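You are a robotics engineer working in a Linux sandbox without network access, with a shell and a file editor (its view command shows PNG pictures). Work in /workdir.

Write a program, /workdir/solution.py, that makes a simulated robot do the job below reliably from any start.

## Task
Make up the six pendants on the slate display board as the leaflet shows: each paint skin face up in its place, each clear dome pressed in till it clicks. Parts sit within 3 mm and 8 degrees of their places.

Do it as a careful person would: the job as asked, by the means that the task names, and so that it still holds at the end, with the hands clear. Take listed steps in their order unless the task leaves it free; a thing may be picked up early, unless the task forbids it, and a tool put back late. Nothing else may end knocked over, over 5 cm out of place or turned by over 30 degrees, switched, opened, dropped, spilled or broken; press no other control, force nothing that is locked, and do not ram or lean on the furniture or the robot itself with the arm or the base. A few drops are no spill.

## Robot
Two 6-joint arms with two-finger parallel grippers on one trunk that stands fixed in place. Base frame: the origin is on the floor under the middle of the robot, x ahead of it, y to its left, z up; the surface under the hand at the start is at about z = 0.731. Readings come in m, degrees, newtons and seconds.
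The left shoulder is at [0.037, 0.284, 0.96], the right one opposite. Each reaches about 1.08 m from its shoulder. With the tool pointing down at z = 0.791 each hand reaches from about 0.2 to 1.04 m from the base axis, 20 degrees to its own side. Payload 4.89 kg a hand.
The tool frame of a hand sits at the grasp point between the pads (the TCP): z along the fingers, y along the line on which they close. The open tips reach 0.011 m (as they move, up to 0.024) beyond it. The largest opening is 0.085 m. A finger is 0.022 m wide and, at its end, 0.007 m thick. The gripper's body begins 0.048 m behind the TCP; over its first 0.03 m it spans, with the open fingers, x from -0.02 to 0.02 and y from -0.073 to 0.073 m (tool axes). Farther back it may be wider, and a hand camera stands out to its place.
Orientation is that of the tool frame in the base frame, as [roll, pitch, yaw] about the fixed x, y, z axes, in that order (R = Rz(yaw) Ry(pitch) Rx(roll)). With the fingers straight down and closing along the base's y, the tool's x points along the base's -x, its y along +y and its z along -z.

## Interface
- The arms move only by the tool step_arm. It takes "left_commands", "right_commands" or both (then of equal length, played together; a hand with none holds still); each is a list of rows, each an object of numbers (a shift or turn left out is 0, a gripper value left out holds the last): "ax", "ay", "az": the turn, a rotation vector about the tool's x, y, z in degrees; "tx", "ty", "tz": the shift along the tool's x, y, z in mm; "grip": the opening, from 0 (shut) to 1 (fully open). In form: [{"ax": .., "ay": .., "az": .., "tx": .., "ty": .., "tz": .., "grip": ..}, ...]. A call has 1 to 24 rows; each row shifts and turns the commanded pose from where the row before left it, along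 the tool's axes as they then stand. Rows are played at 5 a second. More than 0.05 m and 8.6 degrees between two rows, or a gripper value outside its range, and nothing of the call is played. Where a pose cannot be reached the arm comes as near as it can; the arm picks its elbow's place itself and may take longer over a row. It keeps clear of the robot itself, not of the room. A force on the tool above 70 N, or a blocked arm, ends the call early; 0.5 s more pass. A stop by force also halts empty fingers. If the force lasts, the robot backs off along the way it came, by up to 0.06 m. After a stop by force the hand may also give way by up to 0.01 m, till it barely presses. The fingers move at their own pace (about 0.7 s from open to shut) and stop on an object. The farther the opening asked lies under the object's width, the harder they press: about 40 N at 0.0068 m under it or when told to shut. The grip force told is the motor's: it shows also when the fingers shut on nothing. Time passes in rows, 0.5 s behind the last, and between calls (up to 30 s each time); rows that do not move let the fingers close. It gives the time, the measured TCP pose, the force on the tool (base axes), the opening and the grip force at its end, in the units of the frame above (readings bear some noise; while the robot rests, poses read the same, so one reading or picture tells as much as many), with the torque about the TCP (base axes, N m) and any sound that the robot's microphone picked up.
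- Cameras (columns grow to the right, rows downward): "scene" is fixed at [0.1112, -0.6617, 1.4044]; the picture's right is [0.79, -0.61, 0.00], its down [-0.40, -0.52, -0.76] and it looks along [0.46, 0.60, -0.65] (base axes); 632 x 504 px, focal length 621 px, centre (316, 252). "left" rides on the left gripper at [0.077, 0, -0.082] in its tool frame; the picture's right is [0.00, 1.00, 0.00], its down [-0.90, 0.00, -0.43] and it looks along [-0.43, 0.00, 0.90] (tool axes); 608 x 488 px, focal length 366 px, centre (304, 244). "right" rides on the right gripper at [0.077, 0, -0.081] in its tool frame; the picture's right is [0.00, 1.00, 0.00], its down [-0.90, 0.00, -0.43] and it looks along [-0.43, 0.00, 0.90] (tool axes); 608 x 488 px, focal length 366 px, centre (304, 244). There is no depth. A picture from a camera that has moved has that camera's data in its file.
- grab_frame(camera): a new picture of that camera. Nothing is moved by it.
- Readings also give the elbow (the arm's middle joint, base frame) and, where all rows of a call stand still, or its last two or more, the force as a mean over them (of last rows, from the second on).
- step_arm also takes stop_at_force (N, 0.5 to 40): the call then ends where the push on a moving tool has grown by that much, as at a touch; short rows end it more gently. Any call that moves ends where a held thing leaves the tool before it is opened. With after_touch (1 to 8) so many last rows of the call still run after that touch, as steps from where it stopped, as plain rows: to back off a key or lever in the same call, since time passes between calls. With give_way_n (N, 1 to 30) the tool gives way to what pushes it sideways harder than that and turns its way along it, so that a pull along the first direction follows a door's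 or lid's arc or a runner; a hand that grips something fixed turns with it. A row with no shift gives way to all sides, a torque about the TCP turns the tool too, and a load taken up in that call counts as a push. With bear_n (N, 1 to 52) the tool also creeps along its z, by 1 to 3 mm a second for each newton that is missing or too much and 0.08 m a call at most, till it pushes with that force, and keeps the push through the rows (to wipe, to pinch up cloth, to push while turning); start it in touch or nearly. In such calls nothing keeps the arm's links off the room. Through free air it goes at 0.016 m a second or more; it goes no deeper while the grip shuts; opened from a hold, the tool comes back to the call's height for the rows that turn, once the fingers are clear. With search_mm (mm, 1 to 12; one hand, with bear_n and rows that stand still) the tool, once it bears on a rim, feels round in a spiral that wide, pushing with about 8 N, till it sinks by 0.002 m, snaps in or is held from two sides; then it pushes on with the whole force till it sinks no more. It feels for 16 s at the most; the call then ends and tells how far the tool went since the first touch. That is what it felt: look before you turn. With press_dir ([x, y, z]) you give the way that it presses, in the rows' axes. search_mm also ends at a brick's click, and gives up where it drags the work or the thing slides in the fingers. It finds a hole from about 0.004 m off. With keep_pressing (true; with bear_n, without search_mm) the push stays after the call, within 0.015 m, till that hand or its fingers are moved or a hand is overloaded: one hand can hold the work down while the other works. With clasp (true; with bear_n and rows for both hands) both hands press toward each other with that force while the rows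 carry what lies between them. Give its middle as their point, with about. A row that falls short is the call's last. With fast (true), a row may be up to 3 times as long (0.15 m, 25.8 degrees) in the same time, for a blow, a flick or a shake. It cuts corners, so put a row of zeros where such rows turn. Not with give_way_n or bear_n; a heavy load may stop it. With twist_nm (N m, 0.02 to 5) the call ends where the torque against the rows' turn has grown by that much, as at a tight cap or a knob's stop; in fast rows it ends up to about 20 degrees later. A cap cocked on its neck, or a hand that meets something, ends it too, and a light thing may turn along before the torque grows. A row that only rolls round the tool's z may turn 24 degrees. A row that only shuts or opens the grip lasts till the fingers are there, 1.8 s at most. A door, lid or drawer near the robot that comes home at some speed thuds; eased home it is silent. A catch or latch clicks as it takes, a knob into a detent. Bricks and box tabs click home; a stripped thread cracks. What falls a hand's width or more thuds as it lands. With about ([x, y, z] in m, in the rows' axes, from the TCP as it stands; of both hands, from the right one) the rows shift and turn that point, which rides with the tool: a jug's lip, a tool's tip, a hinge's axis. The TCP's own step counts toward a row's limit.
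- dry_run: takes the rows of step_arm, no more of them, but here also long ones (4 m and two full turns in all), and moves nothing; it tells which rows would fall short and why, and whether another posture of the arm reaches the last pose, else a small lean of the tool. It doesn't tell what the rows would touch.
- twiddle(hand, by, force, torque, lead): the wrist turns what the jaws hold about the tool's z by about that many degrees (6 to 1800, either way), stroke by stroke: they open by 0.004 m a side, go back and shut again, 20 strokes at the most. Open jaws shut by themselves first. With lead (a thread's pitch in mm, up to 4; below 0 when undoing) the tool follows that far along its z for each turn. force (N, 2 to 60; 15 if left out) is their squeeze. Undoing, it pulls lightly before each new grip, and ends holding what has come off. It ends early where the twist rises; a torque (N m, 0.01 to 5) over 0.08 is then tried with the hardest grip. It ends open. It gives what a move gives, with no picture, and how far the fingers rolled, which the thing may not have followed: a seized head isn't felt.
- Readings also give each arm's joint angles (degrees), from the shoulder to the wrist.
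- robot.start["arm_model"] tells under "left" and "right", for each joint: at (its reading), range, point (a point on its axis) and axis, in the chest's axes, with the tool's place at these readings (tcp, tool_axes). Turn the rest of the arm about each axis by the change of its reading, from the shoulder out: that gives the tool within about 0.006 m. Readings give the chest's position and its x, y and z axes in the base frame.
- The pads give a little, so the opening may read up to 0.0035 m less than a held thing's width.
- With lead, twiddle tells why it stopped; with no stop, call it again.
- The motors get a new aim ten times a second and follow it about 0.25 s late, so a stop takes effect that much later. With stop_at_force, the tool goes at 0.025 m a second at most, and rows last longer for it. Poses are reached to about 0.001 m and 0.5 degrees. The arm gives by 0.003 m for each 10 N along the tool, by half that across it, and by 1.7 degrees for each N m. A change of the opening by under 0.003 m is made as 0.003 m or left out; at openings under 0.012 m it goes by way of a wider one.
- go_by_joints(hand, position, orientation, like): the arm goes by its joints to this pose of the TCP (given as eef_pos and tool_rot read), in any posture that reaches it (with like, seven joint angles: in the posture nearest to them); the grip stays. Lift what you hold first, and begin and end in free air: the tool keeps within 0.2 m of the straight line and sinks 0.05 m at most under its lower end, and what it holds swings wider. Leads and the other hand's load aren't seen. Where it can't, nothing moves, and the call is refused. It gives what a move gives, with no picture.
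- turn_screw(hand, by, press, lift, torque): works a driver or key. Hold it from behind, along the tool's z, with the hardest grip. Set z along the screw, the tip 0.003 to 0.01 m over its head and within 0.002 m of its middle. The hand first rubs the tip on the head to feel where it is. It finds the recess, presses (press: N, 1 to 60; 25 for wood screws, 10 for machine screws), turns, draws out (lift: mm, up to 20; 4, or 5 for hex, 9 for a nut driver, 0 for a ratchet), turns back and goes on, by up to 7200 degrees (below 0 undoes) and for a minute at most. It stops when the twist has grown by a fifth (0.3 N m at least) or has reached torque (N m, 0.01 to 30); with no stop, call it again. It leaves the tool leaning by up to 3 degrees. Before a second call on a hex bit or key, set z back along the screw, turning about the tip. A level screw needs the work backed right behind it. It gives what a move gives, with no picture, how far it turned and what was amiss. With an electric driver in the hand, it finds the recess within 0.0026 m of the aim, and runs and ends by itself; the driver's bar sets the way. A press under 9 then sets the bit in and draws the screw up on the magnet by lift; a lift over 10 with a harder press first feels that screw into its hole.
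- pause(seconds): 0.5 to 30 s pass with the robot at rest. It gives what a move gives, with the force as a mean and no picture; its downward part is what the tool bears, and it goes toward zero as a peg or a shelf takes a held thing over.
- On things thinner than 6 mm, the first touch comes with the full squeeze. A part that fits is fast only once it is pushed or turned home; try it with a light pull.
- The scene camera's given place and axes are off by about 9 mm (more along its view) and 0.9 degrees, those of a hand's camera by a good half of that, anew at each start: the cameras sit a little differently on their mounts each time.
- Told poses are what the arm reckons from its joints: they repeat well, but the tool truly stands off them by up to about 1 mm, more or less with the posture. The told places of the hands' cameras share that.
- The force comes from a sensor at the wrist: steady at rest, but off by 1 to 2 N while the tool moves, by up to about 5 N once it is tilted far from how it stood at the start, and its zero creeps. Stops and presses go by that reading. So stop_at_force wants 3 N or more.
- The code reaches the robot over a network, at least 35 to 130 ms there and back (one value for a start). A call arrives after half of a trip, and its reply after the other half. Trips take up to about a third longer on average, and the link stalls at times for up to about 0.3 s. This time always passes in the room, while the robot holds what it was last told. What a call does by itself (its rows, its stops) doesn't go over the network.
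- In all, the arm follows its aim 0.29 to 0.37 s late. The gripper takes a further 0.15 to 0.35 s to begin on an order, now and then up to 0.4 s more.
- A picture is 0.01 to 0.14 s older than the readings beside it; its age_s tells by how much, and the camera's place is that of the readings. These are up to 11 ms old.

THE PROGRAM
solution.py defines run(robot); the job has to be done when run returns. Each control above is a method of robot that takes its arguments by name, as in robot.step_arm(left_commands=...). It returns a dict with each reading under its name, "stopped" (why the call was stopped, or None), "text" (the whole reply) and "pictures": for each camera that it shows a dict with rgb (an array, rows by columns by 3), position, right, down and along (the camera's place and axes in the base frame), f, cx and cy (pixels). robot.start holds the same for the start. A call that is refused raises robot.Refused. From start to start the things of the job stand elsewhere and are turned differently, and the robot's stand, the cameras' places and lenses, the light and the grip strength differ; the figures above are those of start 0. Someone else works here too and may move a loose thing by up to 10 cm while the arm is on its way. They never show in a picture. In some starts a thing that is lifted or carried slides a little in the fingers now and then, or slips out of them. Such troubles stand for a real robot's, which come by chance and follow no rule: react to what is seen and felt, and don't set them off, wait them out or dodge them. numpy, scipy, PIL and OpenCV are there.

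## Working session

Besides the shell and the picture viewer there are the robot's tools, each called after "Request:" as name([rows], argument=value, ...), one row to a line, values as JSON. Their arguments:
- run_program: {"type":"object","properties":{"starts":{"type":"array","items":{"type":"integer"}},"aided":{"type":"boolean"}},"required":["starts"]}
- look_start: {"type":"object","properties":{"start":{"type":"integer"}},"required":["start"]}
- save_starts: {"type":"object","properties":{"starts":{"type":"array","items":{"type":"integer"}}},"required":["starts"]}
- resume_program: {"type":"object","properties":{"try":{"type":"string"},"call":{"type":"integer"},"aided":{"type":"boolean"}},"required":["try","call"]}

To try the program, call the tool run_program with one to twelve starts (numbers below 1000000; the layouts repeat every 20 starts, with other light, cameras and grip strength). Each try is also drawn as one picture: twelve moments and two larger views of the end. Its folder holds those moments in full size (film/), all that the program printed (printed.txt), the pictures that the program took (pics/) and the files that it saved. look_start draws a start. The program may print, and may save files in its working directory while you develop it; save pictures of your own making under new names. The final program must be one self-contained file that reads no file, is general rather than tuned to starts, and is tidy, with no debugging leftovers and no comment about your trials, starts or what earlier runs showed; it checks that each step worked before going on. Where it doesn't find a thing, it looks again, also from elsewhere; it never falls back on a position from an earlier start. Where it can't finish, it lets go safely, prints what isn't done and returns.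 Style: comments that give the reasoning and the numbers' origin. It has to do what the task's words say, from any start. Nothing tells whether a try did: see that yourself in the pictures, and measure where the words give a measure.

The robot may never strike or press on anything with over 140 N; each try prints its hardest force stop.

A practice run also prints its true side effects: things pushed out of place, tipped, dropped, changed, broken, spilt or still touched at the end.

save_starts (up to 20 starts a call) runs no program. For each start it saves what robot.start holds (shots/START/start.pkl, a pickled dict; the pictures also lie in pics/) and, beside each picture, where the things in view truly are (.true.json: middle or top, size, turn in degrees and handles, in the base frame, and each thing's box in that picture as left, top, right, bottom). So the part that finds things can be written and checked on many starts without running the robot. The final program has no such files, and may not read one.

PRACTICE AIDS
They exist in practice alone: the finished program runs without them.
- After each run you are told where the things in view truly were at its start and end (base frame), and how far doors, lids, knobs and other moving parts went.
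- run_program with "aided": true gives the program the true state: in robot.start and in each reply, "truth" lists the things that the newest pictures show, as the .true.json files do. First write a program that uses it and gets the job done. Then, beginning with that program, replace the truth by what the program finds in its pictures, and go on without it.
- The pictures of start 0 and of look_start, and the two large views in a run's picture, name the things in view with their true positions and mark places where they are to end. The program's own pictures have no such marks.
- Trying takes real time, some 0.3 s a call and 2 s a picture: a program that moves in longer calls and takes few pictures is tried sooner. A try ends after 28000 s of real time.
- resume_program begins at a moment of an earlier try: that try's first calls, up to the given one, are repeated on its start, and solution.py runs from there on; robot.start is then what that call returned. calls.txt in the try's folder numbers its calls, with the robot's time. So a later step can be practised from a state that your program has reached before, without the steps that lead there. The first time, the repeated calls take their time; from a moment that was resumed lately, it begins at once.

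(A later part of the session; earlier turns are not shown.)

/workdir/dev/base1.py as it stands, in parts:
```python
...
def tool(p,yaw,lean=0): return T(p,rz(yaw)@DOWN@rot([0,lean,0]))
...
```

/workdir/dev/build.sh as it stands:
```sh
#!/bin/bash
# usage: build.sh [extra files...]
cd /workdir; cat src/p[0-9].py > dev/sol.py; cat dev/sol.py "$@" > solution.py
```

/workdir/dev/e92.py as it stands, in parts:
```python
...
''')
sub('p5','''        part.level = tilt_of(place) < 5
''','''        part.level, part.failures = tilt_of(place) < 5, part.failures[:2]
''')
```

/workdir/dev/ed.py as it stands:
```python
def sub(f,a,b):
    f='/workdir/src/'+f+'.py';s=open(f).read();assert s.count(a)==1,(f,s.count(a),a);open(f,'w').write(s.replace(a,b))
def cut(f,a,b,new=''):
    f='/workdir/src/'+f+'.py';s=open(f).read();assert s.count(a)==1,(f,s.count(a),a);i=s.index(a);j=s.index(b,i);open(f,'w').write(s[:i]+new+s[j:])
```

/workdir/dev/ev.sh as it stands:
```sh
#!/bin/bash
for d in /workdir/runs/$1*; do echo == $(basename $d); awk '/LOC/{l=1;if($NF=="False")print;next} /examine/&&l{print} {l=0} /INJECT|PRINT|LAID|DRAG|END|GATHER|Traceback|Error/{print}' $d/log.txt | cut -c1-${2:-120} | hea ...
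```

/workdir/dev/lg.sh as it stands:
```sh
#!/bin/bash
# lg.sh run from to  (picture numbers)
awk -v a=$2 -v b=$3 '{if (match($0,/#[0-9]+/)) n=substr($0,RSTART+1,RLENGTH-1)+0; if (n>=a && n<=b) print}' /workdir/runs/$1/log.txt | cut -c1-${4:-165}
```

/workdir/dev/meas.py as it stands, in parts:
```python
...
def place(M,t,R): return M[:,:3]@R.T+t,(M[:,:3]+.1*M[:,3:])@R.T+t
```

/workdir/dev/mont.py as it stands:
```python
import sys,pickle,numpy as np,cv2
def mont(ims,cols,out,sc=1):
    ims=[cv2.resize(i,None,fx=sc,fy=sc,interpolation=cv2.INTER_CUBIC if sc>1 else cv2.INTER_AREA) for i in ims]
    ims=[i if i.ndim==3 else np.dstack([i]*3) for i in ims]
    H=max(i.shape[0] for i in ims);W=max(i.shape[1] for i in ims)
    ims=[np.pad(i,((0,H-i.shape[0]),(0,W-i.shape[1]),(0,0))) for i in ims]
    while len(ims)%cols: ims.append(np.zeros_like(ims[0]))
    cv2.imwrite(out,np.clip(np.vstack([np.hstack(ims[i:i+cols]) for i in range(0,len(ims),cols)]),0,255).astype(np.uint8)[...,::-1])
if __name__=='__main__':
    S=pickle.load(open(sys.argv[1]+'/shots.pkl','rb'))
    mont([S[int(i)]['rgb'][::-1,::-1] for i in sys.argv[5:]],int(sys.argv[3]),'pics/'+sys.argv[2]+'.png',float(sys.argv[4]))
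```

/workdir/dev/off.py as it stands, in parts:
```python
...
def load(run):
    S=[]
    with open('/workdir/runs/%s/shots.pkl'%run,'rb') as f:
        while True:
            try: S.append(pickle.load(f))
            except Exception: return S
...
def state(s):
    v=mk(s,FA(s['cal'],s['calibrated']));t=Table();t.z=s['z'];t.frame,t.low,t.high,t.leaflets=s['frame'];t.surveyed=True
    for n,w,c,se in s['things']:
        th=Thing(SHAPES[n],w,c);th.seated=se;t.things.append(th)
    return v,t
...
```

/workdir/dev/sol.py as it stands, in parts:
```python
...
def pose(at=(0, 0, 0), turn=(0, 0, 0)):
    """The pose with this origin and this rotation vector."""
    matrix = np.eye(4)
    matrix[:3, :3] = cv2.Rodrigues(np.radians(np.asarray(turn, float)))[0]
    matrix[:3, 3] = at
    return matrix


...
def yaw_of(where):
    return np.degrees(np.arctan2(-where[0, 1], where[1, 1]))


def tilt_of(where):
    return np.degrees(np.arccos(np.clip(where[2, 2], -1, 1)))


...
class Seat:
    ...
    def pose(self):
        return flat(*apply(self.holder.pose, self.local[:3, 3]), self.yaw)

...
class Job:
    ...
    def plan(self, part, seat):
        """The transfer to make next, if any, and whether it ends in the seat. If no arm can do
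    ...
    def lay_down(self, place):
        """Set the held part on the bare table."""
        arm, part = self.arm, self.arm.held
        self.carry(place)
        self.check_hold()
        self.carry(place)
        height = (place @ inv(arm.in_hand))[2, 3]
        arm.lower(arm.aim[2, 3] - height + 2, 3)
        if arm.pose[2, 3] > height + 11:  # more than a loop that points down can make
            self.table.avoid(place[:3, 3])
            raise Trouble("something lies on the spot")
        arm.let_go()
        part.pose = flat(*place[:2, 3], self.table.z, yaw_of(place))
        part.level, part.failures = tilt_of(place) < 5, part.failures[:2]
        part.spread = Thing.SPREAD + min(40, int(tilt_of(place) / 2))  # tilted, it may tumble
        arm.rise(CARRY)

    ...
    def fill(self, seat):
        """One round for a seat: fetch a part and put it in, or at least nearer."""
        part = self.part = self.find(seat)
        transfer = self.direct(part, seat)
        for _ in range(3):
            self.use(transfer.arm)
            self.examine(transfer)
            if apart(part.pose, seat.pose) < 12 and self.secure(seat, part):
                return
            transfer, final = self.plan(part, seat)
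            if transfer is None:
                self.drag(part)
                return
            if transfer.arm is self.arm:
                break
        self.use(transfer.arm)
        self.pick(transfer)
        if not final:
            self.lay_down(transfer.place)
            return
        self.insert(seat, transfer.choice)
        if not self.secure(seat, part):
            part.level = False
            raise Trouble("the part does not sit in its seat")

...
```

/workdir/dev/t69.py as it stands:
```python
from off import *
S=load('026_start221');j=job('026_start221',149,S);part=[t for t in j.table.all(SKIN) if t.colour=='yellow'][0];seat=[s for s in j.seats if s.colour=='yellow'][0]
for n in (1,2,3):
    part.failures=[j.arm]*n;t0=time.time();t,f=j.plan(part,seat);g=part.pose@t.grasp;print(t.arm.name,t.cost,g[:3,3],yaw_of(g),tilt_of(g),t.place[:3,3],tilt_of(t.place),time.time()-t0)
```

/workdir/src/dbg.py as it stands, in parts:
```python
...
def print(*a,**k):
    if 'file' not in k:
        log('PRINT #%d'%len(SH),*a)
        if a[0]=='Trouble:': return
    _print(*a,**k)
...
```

```bash
cd /workdir/dev; cat > e93.py <<'EOF'
from ed import *
sub('p5','''        part.level, part.failures = tilt_of(place) < 5, part.failures[:2]
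''','''        part.level = tilt_of(place) < 5
''')
sub('p5','''            self.lay_down(transfer.place)
            return
''','''            self.lay_down(transfer.place)
            part.failures.clear()
            return
''')
EOF
python e93.py; ./build.sh; cat >> t69.py <<'EOF'
part.pose=t.place;part.failures=[]
t0=time.time();t,f=j.plan(part,seat);g=part.pose@t.grasp;print(t.arm.name,t.cost,g[:3,3],yaw_of(g),tilt_of(g),t.place[:3,3],tilt_of(t.place),time.time()-t0)
EOF
sed -i 's/(1,2,3)/(3,)/' t69.py; python t69.py; awk 'length>100{print FILENAME":"FNR":"$0}' ../src/p[1-5].py; ./lg.sh 026_start221 211 214 200;  ./lg.sh 026_start221 247 251 200; ./lg.sh 026_start221 304 313 200; ./lg.sh 026_start221 336 346 200
```

```text
left 181.9465770279661 [539.53 -58.64 760.61] 75.00143395273962 180.0 [384.07 313.91 741.26] 180.0 9.39245867729187
left 101.58630455424264 [395.26 325.09 756.36] 44.999999999999964 115.00000000000003 [353.05 382.02 752.63] 65.0 1.494413137435913
1487.5 examine #211 (501.6 -62.3 737.3 y-79.0 t0.0) level True 
1487.5 pick right cost 17.8 open 40 tool (501.6 -62.3 760.6 y176.0 t180.0) -> (459.9 75.7 787.1 y172.6 t180.0)
1497.6 lower touch True tips 3.7
1497.6 picked #212 (501.5 -62.1 737.2 y-79.0 t0.2) 0.76 
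1497.6 PRINT #213 Trouble: the fingers met something on the way down
1499.2 find === purple skin try 3 #213 (501.5 -62.1 737.2 y-79.0 t0.2)
1512.9 examine #214 (502.0 -62.1 737.3 y-80.0 t0.0) level True 
1512.9 pick left cost 14.6 open 40 tool (502.0 -62.1 760.6 y40.0 t180.0) -> (459.9 75.7 787.1 y37.6 t180.0)
1521.7 lower touch False tips 1.4
1767.4 examine #247 (469.9 -67.9 752.3 y180.0 t180.0) level True 
1767.4 pick right cost 102.0 open 49 tool (474.0 -83.2 759.2 y-75.0 t115.0) -> (393.5 302.4 764.2 y150.0 t130.0)
1806.3 lower touch True tips 22.4
1806.3 picked #247  []
1806.3 PRINT #248 Trouble: the fingers met something on the way down
1817.6 lower touch False tips 43.7
1818.9 press False
1818.9 find === dome of the green pendant try 3 #248 (469.9 -67.9 752.3 y180.0 t180.0)
1823.4 examine #249 (470.4 -68.2 752.3 y0.0 t180.0) level True 
1823.4 pick right cost 109.1 open 49 tool (478.3 -81.9 759.2 y-60.0 t115.0) -> (393.5 302.4 764.2 y150.0 t130.0)
1834.5 lower touch True tips 13.5
1838.8 picked #249  []
1849.5 hold #250 w34.0 at [-1.16 -0.23 17.71] d [-0.99 -0.21  0.28] rot [0.15 1.71 0.3 ] sc 0.89 0.89
1856.9 lower touch True tips 11.0 foot 15.2
1860.7 lay_down LAID (382.2 308.9 752.9 y113.8 t65.0)
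1860.7 find === dome of the green pendant try 4 #251 (382.2 308.9 737.3 y113.8 t0.0)
1884.9 LOC3 dome 251 252 382 309 114 None 54 True
2513.0 picked #304 (370.0 79.5 737.3 y180.0 t0.2) 0.85 (369.8 79.4 737.3 y180.0 t0.5) 0.90 
2513.0 INJECT dome
2515.1 read None injected F[0.0, 0.4, 0.7]
2516.8 PRINT #305 Trouble: the part has slipped out
2524.7 lower touch False tips 44.3
2526.0 press False
2526.0 find === dome of the blue pendant try 10 #305 (480.4 143.6 747.3 y-172.5 t0.0)
2550.7 LOC3 dome 305 306 480 144 -173 None 80 False
2582.7 PRINT #309 Trouble: the part is no longer where it was seen
2594.0 lower touch True tips 44.3
2603.3 press False
2603.3 find === dome of the blue pendant try 11 #309 (365.2 64.2 739.8 y0.0 t0.3)
2607.9 examine #310 (365.3 63.6 737.3 y-0.0 t0.0) level True 
2607.9 pick left cost 0.1 open 49 tool (365.3 63.6 763.5 y120.0 t180.0) -> (451.2 131.8 793.8 y127.6 t180.0)
2620.6 lower touch False tips 5.3
2624.9 picked #312 (365.5 64.0 737.3 y-0.0 t0.0) 0.65 (365.7 64.0 737.3 y-0.0 t0.2) 0.64 
2624.9 INJECT dome
2626.6 read None injected F[0.5, -0.4, -0.4]
2628.3 PRINT #313 Trouble: the part has slipped out
2636.1 lower touch False tips 44.5
2637.3 press False
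2637.3 find === dome of the blue pendant try 12 #313 (404.6 119.2 747.3 y4.3 t0.0)
2648.4 LOC3 dome 313 314 405 119 4 None 80 True
2878.7 examine #336 (391.0 149.0 755.8 y-94.6 t132.2) level False 
2878.7 pick left cost 76.5 open 46 tool (405.7 148.9 769.8 y-0.2 t135.0) -> (378.7 298.4 761.1 y60.0 t130.0)
2920.5 lower touch True tips 19.5
2920.5 picked #336  []
2920.5 PRINT #337 Trouble: the fingers met something on the way down
2930.6 lower touch False tips 44.3
2931.8 press False
2931.8 find === dome of the blue pendant try 16 #337 (391.0 149.0 755.8 y-94.6 t132.2)
2946.5 LOC3 dome 337 338 397 149 -95 None 22 True
2946.5 examine #339 (397.6 148.4 749.6 y-94.7 t50.1) level False 
2946.5 pick right cost 17.6 open 49 tool (381.0 148.2 772.5 y0.7 t130.0) -> (384.1 307.8 764.8 y30.0 t180.0)
2978.0 lower touch False tips 21.6
2982.2 picked #339  []
2986.2 hold #340 w34.3 at [ 6.18 -0.27 27.74] d [-0.31 -0.25  0.  ] rot [-0.02  2.05  0.01] sc 0.71 0.71
2993.3 lower touch True tips 9.5 foot 4.6
2996.7 lay_down LAID (378.1 304.4 737.3 y-63.5 t0.1)
2996.7 find === dome of the purple pendant try 1 #341 (378.1 304.4 737.3 y-63.5 t0.0)
3002.8 examine #342 (378.3 303.8 752.3 y-180.0 t180.0) level True 
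3002.8 pick right cost 101.4 open 49 tool (392.0 296.0 759.2 y-30.0 t115.0) -> (391.6 358.4 764.2 y120.0 t130.0)
3016.4 lower touch True tips 17.3
3016.4 picked #342  []
3016.4 PRINT #343 Trouble: the fingers met something on the way down
3027.9 lower touch False tips 43.2
3029.2 press False
3029.2 find === dome of the purple pendant try 2 #343 (371.1 80.2 737.3 y97.3 t0.0)
3033.6 examine #344 (370.5 79.6 737.3 y-0.0 t0.0) level True 
3033.6 pick right cost 0.2 open 49 tool (370.5 79.6 763.5 y15.0 t180.0) -> (460.0 75.6 793.8 y22.6 t180.0)
3044.6 lower touch False tips 4.7
3048.9 picked #346 (371.2 79.6 737.3 y-0.0 t0.2) 0.85 (371.3 78.9 737.3 y0.0 t0.5) 0.92 
```

```bash
cd /workdir/dev; ./build.sh src/dbg.py src/x_drop.py; rm -rf ../bak/src_028; cp -r ../src ../bak/src_028
```

```text
(no output)
```

Request:
run_program(starts=[222,224,227,230,231,233,235,241], aided=true)

```text
start 222: the program ran to its end; ended at 3039 s after 1424 calls; force stops 0; side effects: none; picture: runs/028_start222/film.png
truly, at the start (base frame, m): slate display board middle [0.765, 0.171, 0.752], turned 103.0 degrees; display strip middle [0.604, 0.177, 0.75], turned 84.0 degrees; display strip middle [0.803, 0.557, 0.75], turned -90.0 degrees; pendant bezel middle [0.522, 0.33, 0.749], turned -10.0 degrees; red paint skin disc middle [0.804, -0.06, 0.764], turned -89.0 degrees; pendant bezel middle [0.646, 0.568, 0.749], turned -45.0 degrees; yellow paint skin disc middle [0.807, -0.184, 0.764], turned -89.0 degrees; pendant bezel middle [0.852, 0.376, 0.749], turned 123.0 degrees; green paint skin disc middle [0.742, -0.061, 0.764], turned -89.0 degrees; pendant bezel middle [0.709, 0.482, 0.749], turned -155.0 degrees; blue paint skin disc middle [0.745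, -0.185, 0.764], turned -89.0 degrees; pendant bezel middle [0.757, 0.343, 0.749], turned -170.0 degrees; purple paint skin disc middle [0.744, -0.123, 0.764], turned -89.0 degrees; pendant bezel middle [0.57, 0.485, 0.749], turned -44.0 degrees; pink paint skin disc middle [0.806, -0.122, 0.764], turned -89.0 degrees; clear dome middle [0.639, -0.134, 0.757], turned -35.0 degrees
truly, at the end (base frame, m): slate display board middle [0.765, 0.171, 0.752], turned 103.0 degrees; display strip middle [0.805, 0.179, 0.763], turned -77.0 degrees; display strip middle [0.727, 0.161, 0.763], turned -77.0 degrees; pendant bezel middle [0.819, 0.123, 0.772], turned -79.0 degrees; pendant bezel middle [0.742, 0.105, 0.772], turned -76.0 degrees; yellow paint skin disc middle [0.822, 0.053, 0.745], turned 99.0 degrees; pendant bezel middle [0.806, 0.179, 0.772], turned -77.0 degrees; green paint skin disc middle [0.814, 0.122, 0.771], turned -82.0 degrees; purple paint skin disc middle [0.724, 0.16, 0.771], turned -77.0 degrees; pendant bezel middle [0.729, 0.161, 0.772], turned -77.0 degrees; pink paint skin disc middle [0.737, 0.105, 0.771], turned -76.0 degrees; clear dome middle [0.724, 0.16, 0.781], turned -21.0 degrees; clear dome middle [0.511, -0.145, 0.751], turned -24.0 degrees; clear dome middle [0.737, 0.104, 0.781], turned 142.0 degrees; clear dome middle [0.814, 0.122, 0.781], turned -21.0 degrees; skin rest middle [0.776, -0.123, 0.753], turned -90.0 degrees
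Not done: yellow skin, dome of the yellow pendant

start 224: the program ran to its end; ended at 5099 s after 2042 calls; force stops 2, the hardest at 135 N; side effects: none; picture: runs/028_start224/film.png
truly, at the start (base frame, m): slate display board middle [0.559, 0.261, 0.74], turned 13.0 degrees; display strip middle [0.376, 0.442, 0.738], turned -78.0 degrees; display strip middle [0.562, 0.545, 0.738], turned -69.0 degrees; pendant bezel middle [0.482, 0.467, 0.737], turned -43.0 degrees; red paint skin disc middle [0.628, 0.115, 0.752], turned -81.0 degrees; pendant bezel middle [0.513, 0.391, 0.737], turned 87.0 degrees; yellow paint skin disc middle [0.647, -0.007, 0.752], turned -81.0 degrees; pendant bezel middle [0.315, 0.609, 0.737], turned 158.0 degrees; green paint skin disc middle [0.567, 0.106, 0.752], turned -81.0 degrees; pendant bezel middle [0.443, 0.575, 0.737], turned -134.0 degrees; blue paint skin disc middle [0.586, -0.017, 0.752], turned -81.0 degrees; pendant bezel middle [0.325, 0.754, 0.737], turned -50.0 degrees; purple paint skin disc middle [0.576, 0.045, 0.752], turned -81.0 degrees; pendant bezel middle [0.277, 0.45, 0.737], turned -94.0 degrees; pink paint skin disc middle [0.638, 0.054, 0.752], turned -81.0 degrees; clear dome middle [0.668, -0.115, 0.739], turned -62.0 degrees
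truly, at the end (base frame, m): slate display board middle [0.559, 0.261, 0.74], turned 13.0 degrees; display strip middle [0.569, 0.221, 0.751], turned -167.0 degrees; display strip middle [0.551, 0.3, 0.751], turned -167.0 degrees; pendant bezel middle [0.57, 0.22, 0.76], turned -169.0 degrees; red paint skin disc middle [0.625, 0.238, 0.759], turned 178.0 degrees; pendant bezel middle [0.625, 0.234, 0.76], turned -168.0 degrees; pendant bezel middle [0.552, 0.3, 0.76], turned -169.0 degrees; green paint skin disc middle [0.511, 0.212, 0.759], turned -169.0 degrees; pendant bezel middle [0.608, 0.312, 0.76], turned -168.0 degrees; blue paint skin disc middle [0.607, 0.316, 0.759], turned -165.0 degrees; pendant bezel middle [0.495, 0.287, 0.76], turned -168.0 degrees; purple paint skin disc middle [0.568, 0.225, 0.763], turned -139.0 degrees; pendant bezel middle [0.513, 0.207, 0.76], turned -168.0 degrees; pink paint skin disc middle [0.495, 0.292, 0.759], turned -162.0 degrees; clear dome middle [0.607, 0.317, 0.769], turned -8.0 degrees; clear dome middle [0.624, 0.239, 0.769], turned 168.0 degrees
Not done: purple skin, dome of the yellow pendant, dome of the purple pendant

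start 227: the program ran to its end; ended at 2474 s after 1148 calls; force stops 0; side effects: none; picture: runs/028_start227/film.png
truly, at the start (base frame, m): slate display board middle [0.654, 0.168, 0.75], turned -81.0 degrees; display strip middle [0.46, 0.184, 0.748], turned 91.0 degrees; display strip middle [0.515, 0.557, 0.748], turned -83.0 degrees; pendant bezel middle [0.714, 0.363, 0.747], turned -35.0 degrees; red paint skin disc middle [0.748, -0.005, 0.762], turned -92.0 degrees; pendant bezel middle [0.764, 0.505, 0.747], turned 174.0 degrees; yellow paint skin disc middle [0.744, -0.129, 0.762], turned -92.0 degrees; pendant bezel middle [0.613, 0.37, 0.747], turned -139.0 degrees; green paint skin disc middle [0.686, -0.003, 0.762], turned -92.0 degrees; pendant bezel middle [0.391, 0.341, 0.747], turned 36.0 degrees; blue paint skin disc middle [0.682, -0.127, 0.762], turned -92.0 degrees; pendant bezel middle [0.457, 0.425, 0.747], turned 135.0 degrees; purple paint skin disc middle [0.684, -0.065, 0.762], turned -92.0 degrees; pendant bezel middle [0.534, 0.355, 0.747], turned -91.0 degrees; pink paint skin disc middle [0.746, -0.067, 0.762], turned -92.0 degrees; clear dome middle [0.53, -0.219, 0.748], turned -119.0 degrees
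truly, at the end (base frame, m): slate display board middle [0.654, 0.168, 0.75], turned -81.0 degrees; display strip middle [0.694, 0.174, 0.761], turned -81.0 degrees; display strip middle [0.615, 0.161, 0.761], turned -81.0 degrees; pendant bezel middle [0.686, 0.231, 0.77], turned -81.0 degrees; red paint skin disc middle [0.681, 0.23, 0.769], turned -82.0 degrees; pendant bezel middle [0.626, 0.105, 0.77], turned -84.0 degrees; yellow paint skin disc middle [0.69, 0.173, 0.769], turned -80.0 degrees; pendant bezel middle [0.695, 0.174, 0.77], turned -80.0 degrees; green paint skin disc middle [0.699, 0.116, 0.769], turned -75.0 degrees; pendant bezel middle [0.607, 0.219, 0.77], turned -78.0 degrees; blue paint skin disc middle [0.602, 0.218, 0.769], turned -79.0 degrees; pendant bezel middle [0.617, 0.162, 0.77], turned -81.0 degrees; purple paint skin disc middle [0.612, 0.161, 0.769], turned -90.0 degrees; pendant bezel middle [0.704, 0.116, 0.77], turned -80.0 degrees; pink paint skin disc middle [0.62, 0.104, 0.769], turned -82.0 degrees; clear dome middle [0.603, 0.217, 0.779], turned -107.0 degrees
All six pendants are made up.

start 230: the program ran to its end; ended at 2648 s after 1229 calls; force stops 0; side effects: none; picture: runs/028_start230/film.png
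truly, at the start (base frame, m): slate display board middle [0.529, 0.124, 0.739], turned 5.0 degrees; display strip middle [0.348, 0.097, 0.737], turned 77.0 degrees; display strip middle [0.574, 0.558, 0.737], turned -121.0 degrees; pendant bezel middle [0.293, 0.335, 0.736], turned 128.0 degrees; red paint skin disc middle [0.578, -0.033, 0.751], turned -88.0 degrees; pendant bezel middle [0.445, 0.436, 0.736], turned 95.0 degrees; yellow paint skin disc middle [0.583, -0.157, 0.751], turned -88.0 degrees; pendant bezel middle [0.348, 0.482, 0.736], turned 126.0 degrees; green paint skin disc middle [0.516, -0.036, 0.751], turned -88.0 degrees; pendant bezel middle [0.437, 0.252, 0.736], turned -80.0 degrees; blue paint skin disc middle [0.521, -0.16, 0.751], turned -88.0 degrees; pendant bezel middle [0.388, 0.566, 0.736], turned -61.0 degrees; purple paint skin disc middle [0.518, -0.098, 0.751], turned -88.0 degrees; pendant bezel middle [0.524, 0.272, 0.736], turned 64.0 degrees; pink paint skin disc middle [0.58, -0.095, 0.751], turned -88.0 degrees; clear dome middle [0.393, -0.274, 0.737], turned 127.0 degrees
truly, at the end (base frame, m): slate display board middle [0.529, 0.124, 0.739], turned 5.0 degrees; display strip middle [0.534, 0.084, 0.75], turned -175.0 degrees; display strip middle [0.526, 0.165, 0.75], turned -175.0 degrees; pendant bezel middle [0.585, 0.169, 0.759], turned -175.0 degrees; red paint skin disc middle [0.591, 0.093, 0.758], turned -179.0 degrees; pendant bezel middle [0.469, 0.159, 0.759], turned -175.0 degrees; yellow paint skin disc middle [0.533, 0.088, 0.758], turned -177.0 degrees; pendant bezel middle [0.527, 0.165, 0.759], turned -174.0 degrees; green paint skin disc middle [0.475, 0.083, 0.758], turned -170.0 degrees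; pendant bezel middle [0.534, 0.083, 0.759], turned -173.0 degrees; blue paint skin disc middle [0.584, 0.173, 0.758], turned -174.0 degrees; pendant bezel middle [0.476, 0.077, 0.759], turned -174.0 degrees; purple paint skin disc middle [0.526, 0.17, 0.758], turned -170.0 degrees; pendant bezel middle [0.592, 0.089, 0.759], turned -175.0 degrees; pink paint skin disc middle [0.468, 0.163, 0.758], turned -173.0 degrees; clear dome middle [0.526, 0.17, 0.768], turned -154.0 degrees
All six pendants are made up.

start 231: the program ran to its end; ended at 3899 s after 1429 calls; force stops 0; side effects: none; picture: runs/028_start231/film.png
truly, at the start (base frame, m): slate display board middle [0.51, 0.23, 0.748], turned 12.0 degrees; display strip middle [0.319, 0.121, 0.746], turned -102.0 degrees; display strip middle [0.761, 0.462, 0.746], turned -4.0 degrees; pendant bezel middle [0.306, 0.431, 0.745], turned -33.0 degrees; red paint skin disc middle [0.604, -0.051, 0.76], turned -87.0 degrees; pendant bezel middle [0.551, 0.42, 0.745], turned 34.0 degrees; yellow paint skin disc middle [0.611, -0.175, 0.76], turned -87.0 degrees; pendant bezel middle [0.337, 0.305, 0.745], turned 61.0 degrees; green paint skin disc middle [0.543, -0.054, 0.76], turned -87.0 degrees; pendant bezel middle [0.431, 0.468, 0.745], turned 38.0 degrees; blue paint skin disc middle [0.549, -0.178, 0.76], turned -87.0 degrees; pendant bezel middle [0.429, 0.375, 0.745], turned 163.0 degrees; purple paint skin disc middle [0.546, -0.116, 0.76], turned -87.0 degrees; pendant bezel middle [0.346, 0.526, 0.745], turned -146.0 degrees; pink paint skin disc middle [0.608, -0.113, 0.76], turned -87.0 degrees; clear dome middle [0.258, -0.075, 0.746], turned -135.0 degrees
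truly, at the end (base frame, m): 
Not done: lower strip, bezel of the blue pendant, bezel of the purple pendant, bezel of the pink pendant, blue skin, purple skin, pink skin, dome of the yellow pendant, dome of the green pendant, dome of the blue pendant, dome of the purple pendant, dome of the pink pendant

start 233: the program ran to its end; ended at 2163 s after 1123 calls; force stops 0; side effects: none; picture: runs/028_start233/film.png
truly, at the start (base frame, m): slate display board middle [0.59, 0.207, 0.751], turned 78.0 degrees; display strip middle [0.448, 0.218, 0.749], turned -100.0 degrees; display strip middle [0.768, 0.562, 0.749], turned 77.0 degrees; pendant bezel middle [0.523, 0.658, 0.748], turned -146.0 degrees; red paint skin disc middle [0.665, -0.054, 0.763], turned -100.0 degrees; pendant bezel middle [0.581, 0.364, 0.748], turned -20.0 degrees; yellow paint skin disc middle [0.642, -0.176, 0.763], turned -100.0 degrees; pendant bezel middle [0.449, 0.404, 0.748], turned -167.0 degrees; green paint skin disc middle [0.604, -0.042, 0.763], turned -100.0 degrees; pendant bezel middle [0.671, 0.615, 0.748], turned 133.0 degrees; blue paint skin disc middle [0.581, -0.164, 0.763], turned -100.0 degrees; pendant bezel middle [0.761, 0.346, 0.748], turned -142.0 degrees; purple paint skin disc middle [0.592, -0.103, 0.763], turned -100.0 degrees; pendant bezel middle [0.492, 0.514, 0.748], turned -103.0 degrees; pink paint skin disc middle [0.653, -0.115, 0.763], turned -100.0 degrees; clear dome middle [0.324, 0.061, 0.75], turned -128.0 degrees
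truly, at the end (base frame, m): slate display board middle [0.59, 0.206, 0.751], turned 78.0 degrees; display strip middle [0.63, 0.198, 0.762], turned -102.0 degrees; display strip middle [0.551, 0.214, 0.762], turned -102.0 degrees; pendant bezel middle [0.54, 0.156, 0.771], turned -100.0 degrees; yellow paint skin disc middle [0.626, 0.198, 0.77], turned -101.0 degrees; pendant bezel middle [0.565, 0.271, 0.771], turned -102.0 degrees; green paint skin disc middle [0.614, 0.141, 0.77], turned -102.0 degrees; pendant bezel middle [0.552, 0.214, 0.771], turned -102.0 degrees; blue paint skin disc middle [0.56, 0.272, 0.77], turned -103.0 degrees; pendant bezel middle [0.631, 0.197, 0.771], turned -99.0 degrees; purple paint skin disc middle [0.547, 0.214, 0.77], turned -105.0 degrees; pendant bezel middle [0.62, 0.141, 0.771], turned -101.0 degrees; pink paint skin disc middle [0.535, 0.158, 0.77], turned -100.0 degrees; clear dome middle [0.547, 0.215, 0.78], turned 6.0 degrees; clear dome middle [0.56, 0.272, 0.78], turned 52.0 degrees; clear dome middle [0.615, 0.141, 0.78], turned 23.0 degrees
All six pendants are made up.

start 235: the program ran to its end; ended at 2790 s after 1273 calls; force stops 0; side effects: none; picture: runs/028_start235/film.png
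truly, at the start (base frame, m): slate display board middle [0.534, 0.137, 0.751], turned -95.0 degrees; display strip middle [0.376, 0.111, 0.749], turned -81.0 degrees; display strip middle [0.657, 0.38, 0.749], turned -104.0 degrees; pendant bezel middle [0.349, 0.253, 0.748], turned -110.0 degrees; red paint skin disc middle [0.604, -0.076, 0.763], turned -65.0 degrees; pendant bezel middle [0.463, 0.445, 0.748], turned 93.0 degrees; yellow paint skin disc middle [0.657, -0.188, 0.763], turned -65.0 degrees; pendant bezel middle [0.445, 0.528, 0.748], turned 51.0 degrees; green paint skin disc middle [0.548, -0.102, 0.763], turned -65.0 degrees; pendant bezel middle [0.539, 0.511, 0.748], turned -174.0 degrees; blue paint skin disc middle [0.601, -0.214, 0.763], turned -65.0 degrees; pendant bezel middle [0.436, 0.342, 0.748], turned -148.0 degrees; purple paint skin disc middle [0.574, -0.158, 0.763], turned -65.0 degrees; pendant bezel middle [0.539, 0.321, 0.748], turned 20.0 degrees; pink paint skin disc middle [0.63, -0.132, 0.763], turned -65.0 degrees; clear dome middle [0.283, -0.034, 0.749], turned 132.0 degrees
truly, at the end (base frame, m): slate display board middle [0.534, 0.137, 0.751], turned -95.0 degrees; display strip middle [0.575, 0.133, 0.762], turned -95.0 degrees; display strip middle [0.495, 0.141, 0.762], turned -95.0 degrees; pendant bezel middle [0.491, 0.083, 0.771], turned -96.0 degrees; red paint skin disc middle [0.575, 0.19, 0.77], turned -95.0 degrees; pendant bezel middle [0.571, 0.075, 0.771], turned -94.0 degrees; yellow paint skin disc middle [0.57, 0.133, 0.77], turned -98.0 degrees; pendant bezel middle [0.496, 0.14, 0.771], turned -91.0 degrees; green paint skin disc middle [0.566, 0.075, 0.77], turned -93.0 degrees; pendant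 bezel middle [0.501, 0.198, 0.771], turned -92.0 degrees; blue paint skin disc middle [0.496, 0.197, 0.77], turned -91.0 degrees; pendant bezel middle [0.576, 0.133, 0.771], turned -94.0 degrees; purple paint skin disc middle [0.49, 0.14, 0.77], turned -91.0 degrees; pendant bezel middle [0.58, 0.19, 0.771], turned -95.0 degrees; pink paint skin disc middle [0.487, 0.084, 0.77], turned -96.0 degrees; clear dome middle [0.487, 0.084, 0.78], turned -117.0 degrees
All six pendants are made up.

start 241: the program ran to its end; ended at 2054 s after 1036 calls; force stops 0; side effects: none; picture: runs/028_start241/film.png
truly, at the start (base frame, m): slate display board middle [0.503, 0.082, 0.742], turned 98.0 degrees; display strip middle [0.297, 0.064, 0.74], turned -93.0 degrees; display strip middle [0.531, 0.325, 0.74], turned -87.0 degrees; pendant bezel middle [0.268, 0.233, 0.739], turned -43.0 degrees; red paint skin disc middle [0.568, -0.128, 0.754], turned -95.0 degrees; pendant bezel middle [0.443, 0.266, 0.739], turned 76.0 degrees; yellow paint skin disc middle [0.558, -0.251, 0.754], turned -95.0 degrees; pendant bezel middle [0.35, 0.217, 0.739], turned 58.0 degrees; green paint skin disc middle [0.506, -0.123, 0.754], turned -95.0 degrees; pendant bezel middle [0.447, 0.44, 0.739], turned 90.0 degrees; blue paint skin disc middle [0.497, -0.246, 0.754], turned -95.0 degrees; pendant bezel middle [0.297, 0.344, 0.739], turned -45.0 degrees; purple paint skin disc middle [0.501, -0.184, 0.754], turned -95.0 degrees; pendant bezel middle [0.66, 0.279, 0.739], turned 14.0 degrees; pink paint skin disc middle [0.563, -0.189, 0.754], turned -95.0 degrees; clear dome middle [0.362, 0.041, 0.741], turned -108.0 degrees
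truly, at the end (base frame, m): slate display board middle [0.503, 0.082, 0.742], turned 98.0 degrees; display strip middle [0.464, 0.077, 0.753], turned -82.0 degrees; display strip middle [0.543, 0.086, 0.753], turned -82.0 degrees; pendant bezel middle [0.457, 0.134, 0.762], turned -81.0 degrees; red paint skin disc middle [0.531, 0.143, 0.761], turned -82.0 degrees; pendant bezel middle [0.536, 0.144, 0.762], turned -82.0 degrees; yellow paint skin disc middle [0.54, 0.086, 0.761], turned -78.0 degrees; pendant bezel middle [0.553, 0.029, 0.762], turned -82.0 degrees; green paint skin disc middle [0.547, 0.028, 0.761], turned -79.0 degrees; pendant bezel middle [0.472, 0.019, 0.762], turned -81.0 degrees; blue paint skin disc middle [0.452, 0.133, 0.761], turned -82.0 degrees; pendant bezel middle [0.464, 0.076, 0.762], turned -83.0 degrees; purple paint skin disc middle [0.459, 0.075, 0.761], turned -83.0 degrees; pendant bezel middle [0.545, 0.086, 0.762], turned -82.0 degrees; pink paint skin disc middle [0.468, 0.019, 0.761], turned -81.0 degrees; clear dome middle [0.531, 0.143, 0.771], turned -91.0 degrees
All six pendants are made up.
```

```bash
cd /workdir/dev; for d in ../runs/028*; do echo $d $(grep -c INJECT $d/log.txt) $(grep -c Trouble $d/log.txt); done; cat ../runs/028*/log.txt | grep -o "Trouble.*" | cut -c1-70 | sort | uniq -c | sort -rn; grep -n -B8 -A4 -E "read .*(force|block)" ../runs/028_start224/log.txt | cut -c1-260; grep SHORT ../runs/028*/log.txt | cut -c1-280 | head
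```

```text
../runs/028_start222 17 35
../runs/028_start224 14 46
../runs/028_start227 15 23
../runs/028_start230 14 21
../runs/028_start231 13 160
../runs/028_start233 12 15
../runs/028_start235 17 24
../runs/028_start241 13 15
    123 Trouble: the hand cannot stand upright there
    121 Trouble: the part has slipped out
     19 Trouble: the part is no longer where it was seen
     18 Trouble: the fingers met something on the way down
     16 Trouble: the arm fell short of its goal
     16 Trouble: something lies on the seat
      7 Trouble: the fingers did not close on the part
      4 Trouble: the rows must be a list of 1 to 24 entries
      4 Trouble: the part does not sit in its seat
      2 Trouble: the hand cannot get a view of the place
      2 Trouble: something lies on the spot
      2 Trouble: no such part was found
      1 Trouble: the strip is not felt where it is seen
      1 Trouble: the part is not under the fingers
      1 Trouble: the bezel is not where it was
      1 Trouble: stopped in row 18 (right hand): the force on the tool passed 
      1 Trouble: stopped in row 17 (right hand): the force on the tool passed 
297-1882.7 LOC3 skin 256 257 515 61 -0 purple 80 False
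298-1921.0 LOC3 skin 259 260 655 92 -0 purple 80 False
299-1959.3 LOC3 skin 262 263 592 376 -0 purple 80 False
300-1997.5 LOC3 skin 265 266 452 345 -0 purple 80 False
301-2036.0 LOC3 skin 268 269 561 518 -0 purple 80 False
302-2076.3 LOC3 skin 271 272 733 407 -0 purple 80 False
303-2120.4 LOC3 skin 274 275 764 265 -0 purple 80 False
304-2254.0 PRINT #298 Trouble: the hand cannot get a view of the place
305:2490.4 read None stopped in row 18 (right hand): the force on the tool passed its limit at 135 N (the readings are from after the stop); the commanded pose is now the measured one F[-4.1, -0.8, 3.4]
306-2490.4 PRINT #339 Trouble: stopped in row 18 (right hand): the force on the tool passed its limit at 135 N (the readings are from after the stop); the commanded pose is now the measured one
307-2490.4 PRINT #339 Trouble: no such part was found
308-2501.2 SHORT right (568.2 271.0 974.3 y-162.0 t180.0) got (554.9 261.8 983.3 y-161.0 t178.9) [-15.51   4.6   -9.04   0.59  -0.91  -1.03] [0.4, -0.4, 0.3] room 15 reach 15 hunt/attempt/look/look_at/look_from
309-2501.2 PRINT #339 Trouble: the arm fell short of its goal
--
312-2849.7 LOC3 skin 382 383 624 234 -0 purple 80 False
313-2888.4 LOC3 skin 385 386 483 203 -0 purple 80 False
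314-2926.7 LOC3 skin 388 389 515 61 -0 purple 80 False
315-2964.9 LOC3 skin 391 392 655 92 -0 purple 80 False
316-3004.8 LOC3 skin 394 395 764 265 -0 purple 80 False
317-3048.9 LOC3 skin 397 398 733 407 -0 purple 80 False
318-3087.2 LOC3 skin 400 401 561 518 -0 purple 80 False
319-3215.6 PRINT #424 Trouble: the hand cannot get a view of the place
320:3442.6 read None stopped in row 17 (right hand): the force on the tool passed its limit at 111 N (the readings are from after the stop); the commanded pose is now the measured one F[-1.3, 2.7, 0.8]
321-3442.6 PRINT #465 Trouble: stopped in row 17 (right hand): the force on the tool passed its limit at 111 N (the readings are from after the stop); the commanded pose is now the measured one
322-3442.6 PRINT #465 Trouble: no such part was found
323-3442.6 find === pink skin try 1 #465 (637.3 53.3 749.9 y0.0 t0.1)
324-3448.3 examine #466 (638.1 52.9 750.1 y-81.2 t0.0) level True TRUE d(0.1 -1.1) foot750 y-81 t0
../runs/028_start222/log.txt:1422.5 SHORT right (420.5 -672.6 1072.3 y-35.0 t180.0) got (416.5 -670.6 1070.1 y-35.3 t179.7) [ 4.43 -0.69  2.17 -0.1  -0.3   0.3 ] [0.0, 1.4, -0.7] room 60 reach 63 attempt/fill/use/switch_to/park
../runs/028_start222/log.txt:1557.1 SHORT right (420.5 -672.6 1072.3 y-35.0 t180.0) got (420.4 -675.8 1063.7 y-34.9 t179.4) [-1.75 -2.72  8.57 -0.6   0.   -0.1 ] [0.0, 1.6, -0.7] room 63 reach 63 attempt/fill/use/switch_to/park
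../runs/028_start224/log.txt:2501.2 SHORT right (568.2 271.0 974.3 y-162.0 t180.0) got (554.9 261.8 983.3 y-161.0 t178.9) [-15.51   4.6   -9.04   0.59  -0.91  -1.03] [0.4, -0.4, 0.3] room 15 reach 15 hunt/attempt/look/look_at/look_from
../runs/028_start224/log.txt:4400.6 SHORT left (567.2 225.7 810.0 y-32.4 t180.0) got (568.2 225.6 816.4 y-32.4 t179.8) [-0.91  0.41 -6.43 -0.2   0.1  -0.01] [-1.0, 0.0, 17.0] room 119 reach 286 w/press/stand_over/stand_over/arrive
../runs/028_start224/log.txt:4401.8 SHORT left (567.2 225.7 827.1 y-32.4 t180.0) got (566.2 225.8 820.8 y-32.4 t179.7) [ 0.88 -0.49  6.27  0.3  -0.   -0.  ] [0.5, -1.1, 1.3] room 119 reach 288 w/press/stand_over/stand_over/travel
../runs/028_start224/log.txt:4406.2 SHORT left (567.2 225.7 810.0 y-32.4 t180.0) got (568.4 225.5 816.4 y-32.4 t179.7) [-1.14  0.43 -6.43 -0.2  -0.2  -0.  ] [-0.4, -0.9, 16.3] room 119 reach 286 w/press/stand_over/stand_over/arrive
../runs/028_start224/log.txt:4407.3 SHORT left (567.2 225.7 827.1 y-32.4 t180.0) got (566.1 225.6 820.5 y-32.4 t179.6) [ 0.86 -0.71  6.57  0.3  -0.2   0.  ] [0.8, -0.8, 1.4] room 119 reach 288 w/press/stand_over/stand_over/travel
../runs/028_start224/log.txt:4424.1 SHORT left (567.2 225.7 810.0 y12.6 t180.0) got (568.1 226.2 816.2 y12.5 t179.7) [-0.97  0.25 -6.23  0.   -0.3   0.12] [-1.1, -0.7, 16.3] room 119 reach 286 w/press/stand_over/stand_over/arrive
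../runs/028_start224/log.txt:4425.3 SHORT left (567.2 225.7 827.1 y12.5 t180.0) got (565.8 225.5 820.8 y12.5 t179.6) [1.43 0.07 6.27 0.   0.4  0.  ] [0.4, -1.0, 0.8] room 119 reach 288 w/press/stand_over/stand_over/travel
../runs/028_start224/log.txt:4429.8 SHORT left (567.2 225.7 810.0 y12.5 t180.0) got (568.3 225.7 816.4 y12.5 t179.4) [-1.06 -0.28 -6.43  0.   -0.6   0.  ] [-1.0, 0.9, 17.1] room 119 reach 286 w/press/stand_over/stand_over/arrive
```

```bash
cd /workdir/dev; cat > t70.py <<'EOF'
from off import *
S=load('028_start224');ims=[]
for i in (336,337,338,339,463,464):
    v,t=state(S[i]);print(i,S[i]['hand'],v.tool[:3,3],yaw_of(v.tool),tilt_of(v.tool));ims.append(v.rgb)
print(yaw_of(t.frame),t.low,t.high,[(l[:2,3],yaw_of(l)) for l in t.leaflets],t.z)
ims+=[S[i]['rgb'] for i in (4,5,6)]
mont(ims,3,'/workdir/pics/a.png',.7)
EOF
python t70.py; grep -n -E "^ *[0-9]+.* 24(8|9)[0-9]\." ../runs/028_start224/calls.txt | cut -c1-300 | head; ./ev.sh 028_start224 140 75 | tail -42
```

```text
336 left [296.5 851.5 874.2] -91.7204496250802 168.19958228639896
337 left [205.8 726.8 882.6] -106.6 179.8999999999998
338 left [167.8 827.7 874.1] -106.59999999999998 167.99999999999997
339 right [611.1 244.1 942.9] -160.99965093450407 179.77639329307073
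463 left [202.7 728.  882.3] -114.79965093290907 179.77639329307073
464 left [160.  831.  874.1] -114.79999999999998 168.20000000000002
12.5 [ 309.14 -841.87] [1010.12  882.86] [(array([680., 370.]), np.float64(10.5)), (array([1035.,  -30.]), np.float64(12.5)), (array([830., 890.]), np.float64(12.5))] 731.1437096435727
1017:1017 2484.0 s step_arm
1018:1018 2486.0 s step_arm
1019:1019 2490.4 s step_arm
1020:1020 2496.0 s step_arm
1340.1 gather GATHERED
1357.4 examine #189 (669.5 329.3 733.4 y35.4 t11.1) level False TRUE d(0.5 -0.7) foot730 y37 t168
1413.3 lay_down LAID (382.2 257.5 731.1 y30.0 t0.0)
1453.8 lay_down LAID (503.2 428.0 746.5 y-128.5 t65.0)
1462.5 examine #198 (502.1 438.6 731.1 y170.0 t0.0) level True TRUE d(0.1 -0.4) foot731 y170 t0
1520.9 INJECT skin
1525.4 PRINT #208 Trouble: the part has slipped out
1539.2 LOC3 skin 208 209 574 274 -152 purple 80 False
1571.2 PRINT #212 Trouble: the part is no longer where it was seen
1800.2 LOC3 skin 250 251 624 234 -0 purple 80 False
1838.5 LOC3 skin 253 254 483 203 -0 purple 80 False
1882.7 LOC3 skin 256 257 515 61 -0 purple 80 False
1921.0 LOC3 skin 259 260 655 92 -0 purple 80 False
1959.3 LOC3 skin 262 263 592 376 -0 purple 80 False
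1997.5 LOC3 skin 265 266 452 345 -0 purple 80 False
2036.0 LOC3 skin 268 269 561 518 -0 purple 80 False
2076.3 LOC3 skin 271 272 733 407 -0 purple 80 False
2120.4 LOC3 skin 274 275 764 265 -0 purple 80 False
2254.0 PRINT #298 Trouble: the hand cannot get a view of the place
2490.4 PRINT #339 Trouble: stopped in row 18 (right hand): the force on the tool passed its limit at 135 N (the readings are from after the 
2490.4 PRINT #339 Trouble: no such part was found
2501.2 PRINT #339 Trouble: the arm fell short of its goal
2773.1 LOC3 skin 376 377 452 345 -0 purple 80 False
2811.4 LOC3 skin 379 380 592 376 -0 purple 80 False
2849.7 LOC3 skin 382 383 624 234 -0 purple 80 False
2888.4 LOC3 skin 385 386 483 203 -0 purple 80 False
2926.7 LOC3 skin 388 389 515 61 -0 purple 80 False
2964.9 LOC3 skin 391 392 655 92 -0 purple 80 False
3004.8 LOC3 skin 394 395 764 265 -0 purple 80 False
3048.9 LOC3 skin 397 398 733 407 -0 purple 80 False
3087.2 LOC3 skin 400 401 561 518 -0 purple 80 False
3215.6 PRINT #424 Trouble: the hand cannot get a view of the place
3442.6 PRINT #465 Trouble: stopped in row 17 (right hand): the force on the tool passed its limit at 111 N (the readings are from after the 
3442.6 PRINT #465 Trouble: no such part was found
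3565.6 INJECT dome
3570.3 PRINT #481 Trouble: the part has slipped out
3595.1 examine #483 (533.0 250.8 766.2 y179.9 t149.7) level False 
3639.7 drag DRAGGED (554.2 272.0 766.2 y179.9 t149.7)
3648.8 examine #486 (534.5 246.9 757.3 y-179.9 t28.7) level False 
3695.9 lay_down LAID (388.8 228.6 731.1 y180.0 t0.0)
3774.7 gather GATHERED
3783.4 PRINT #495 Trouble: the part does not sit in its seat
```

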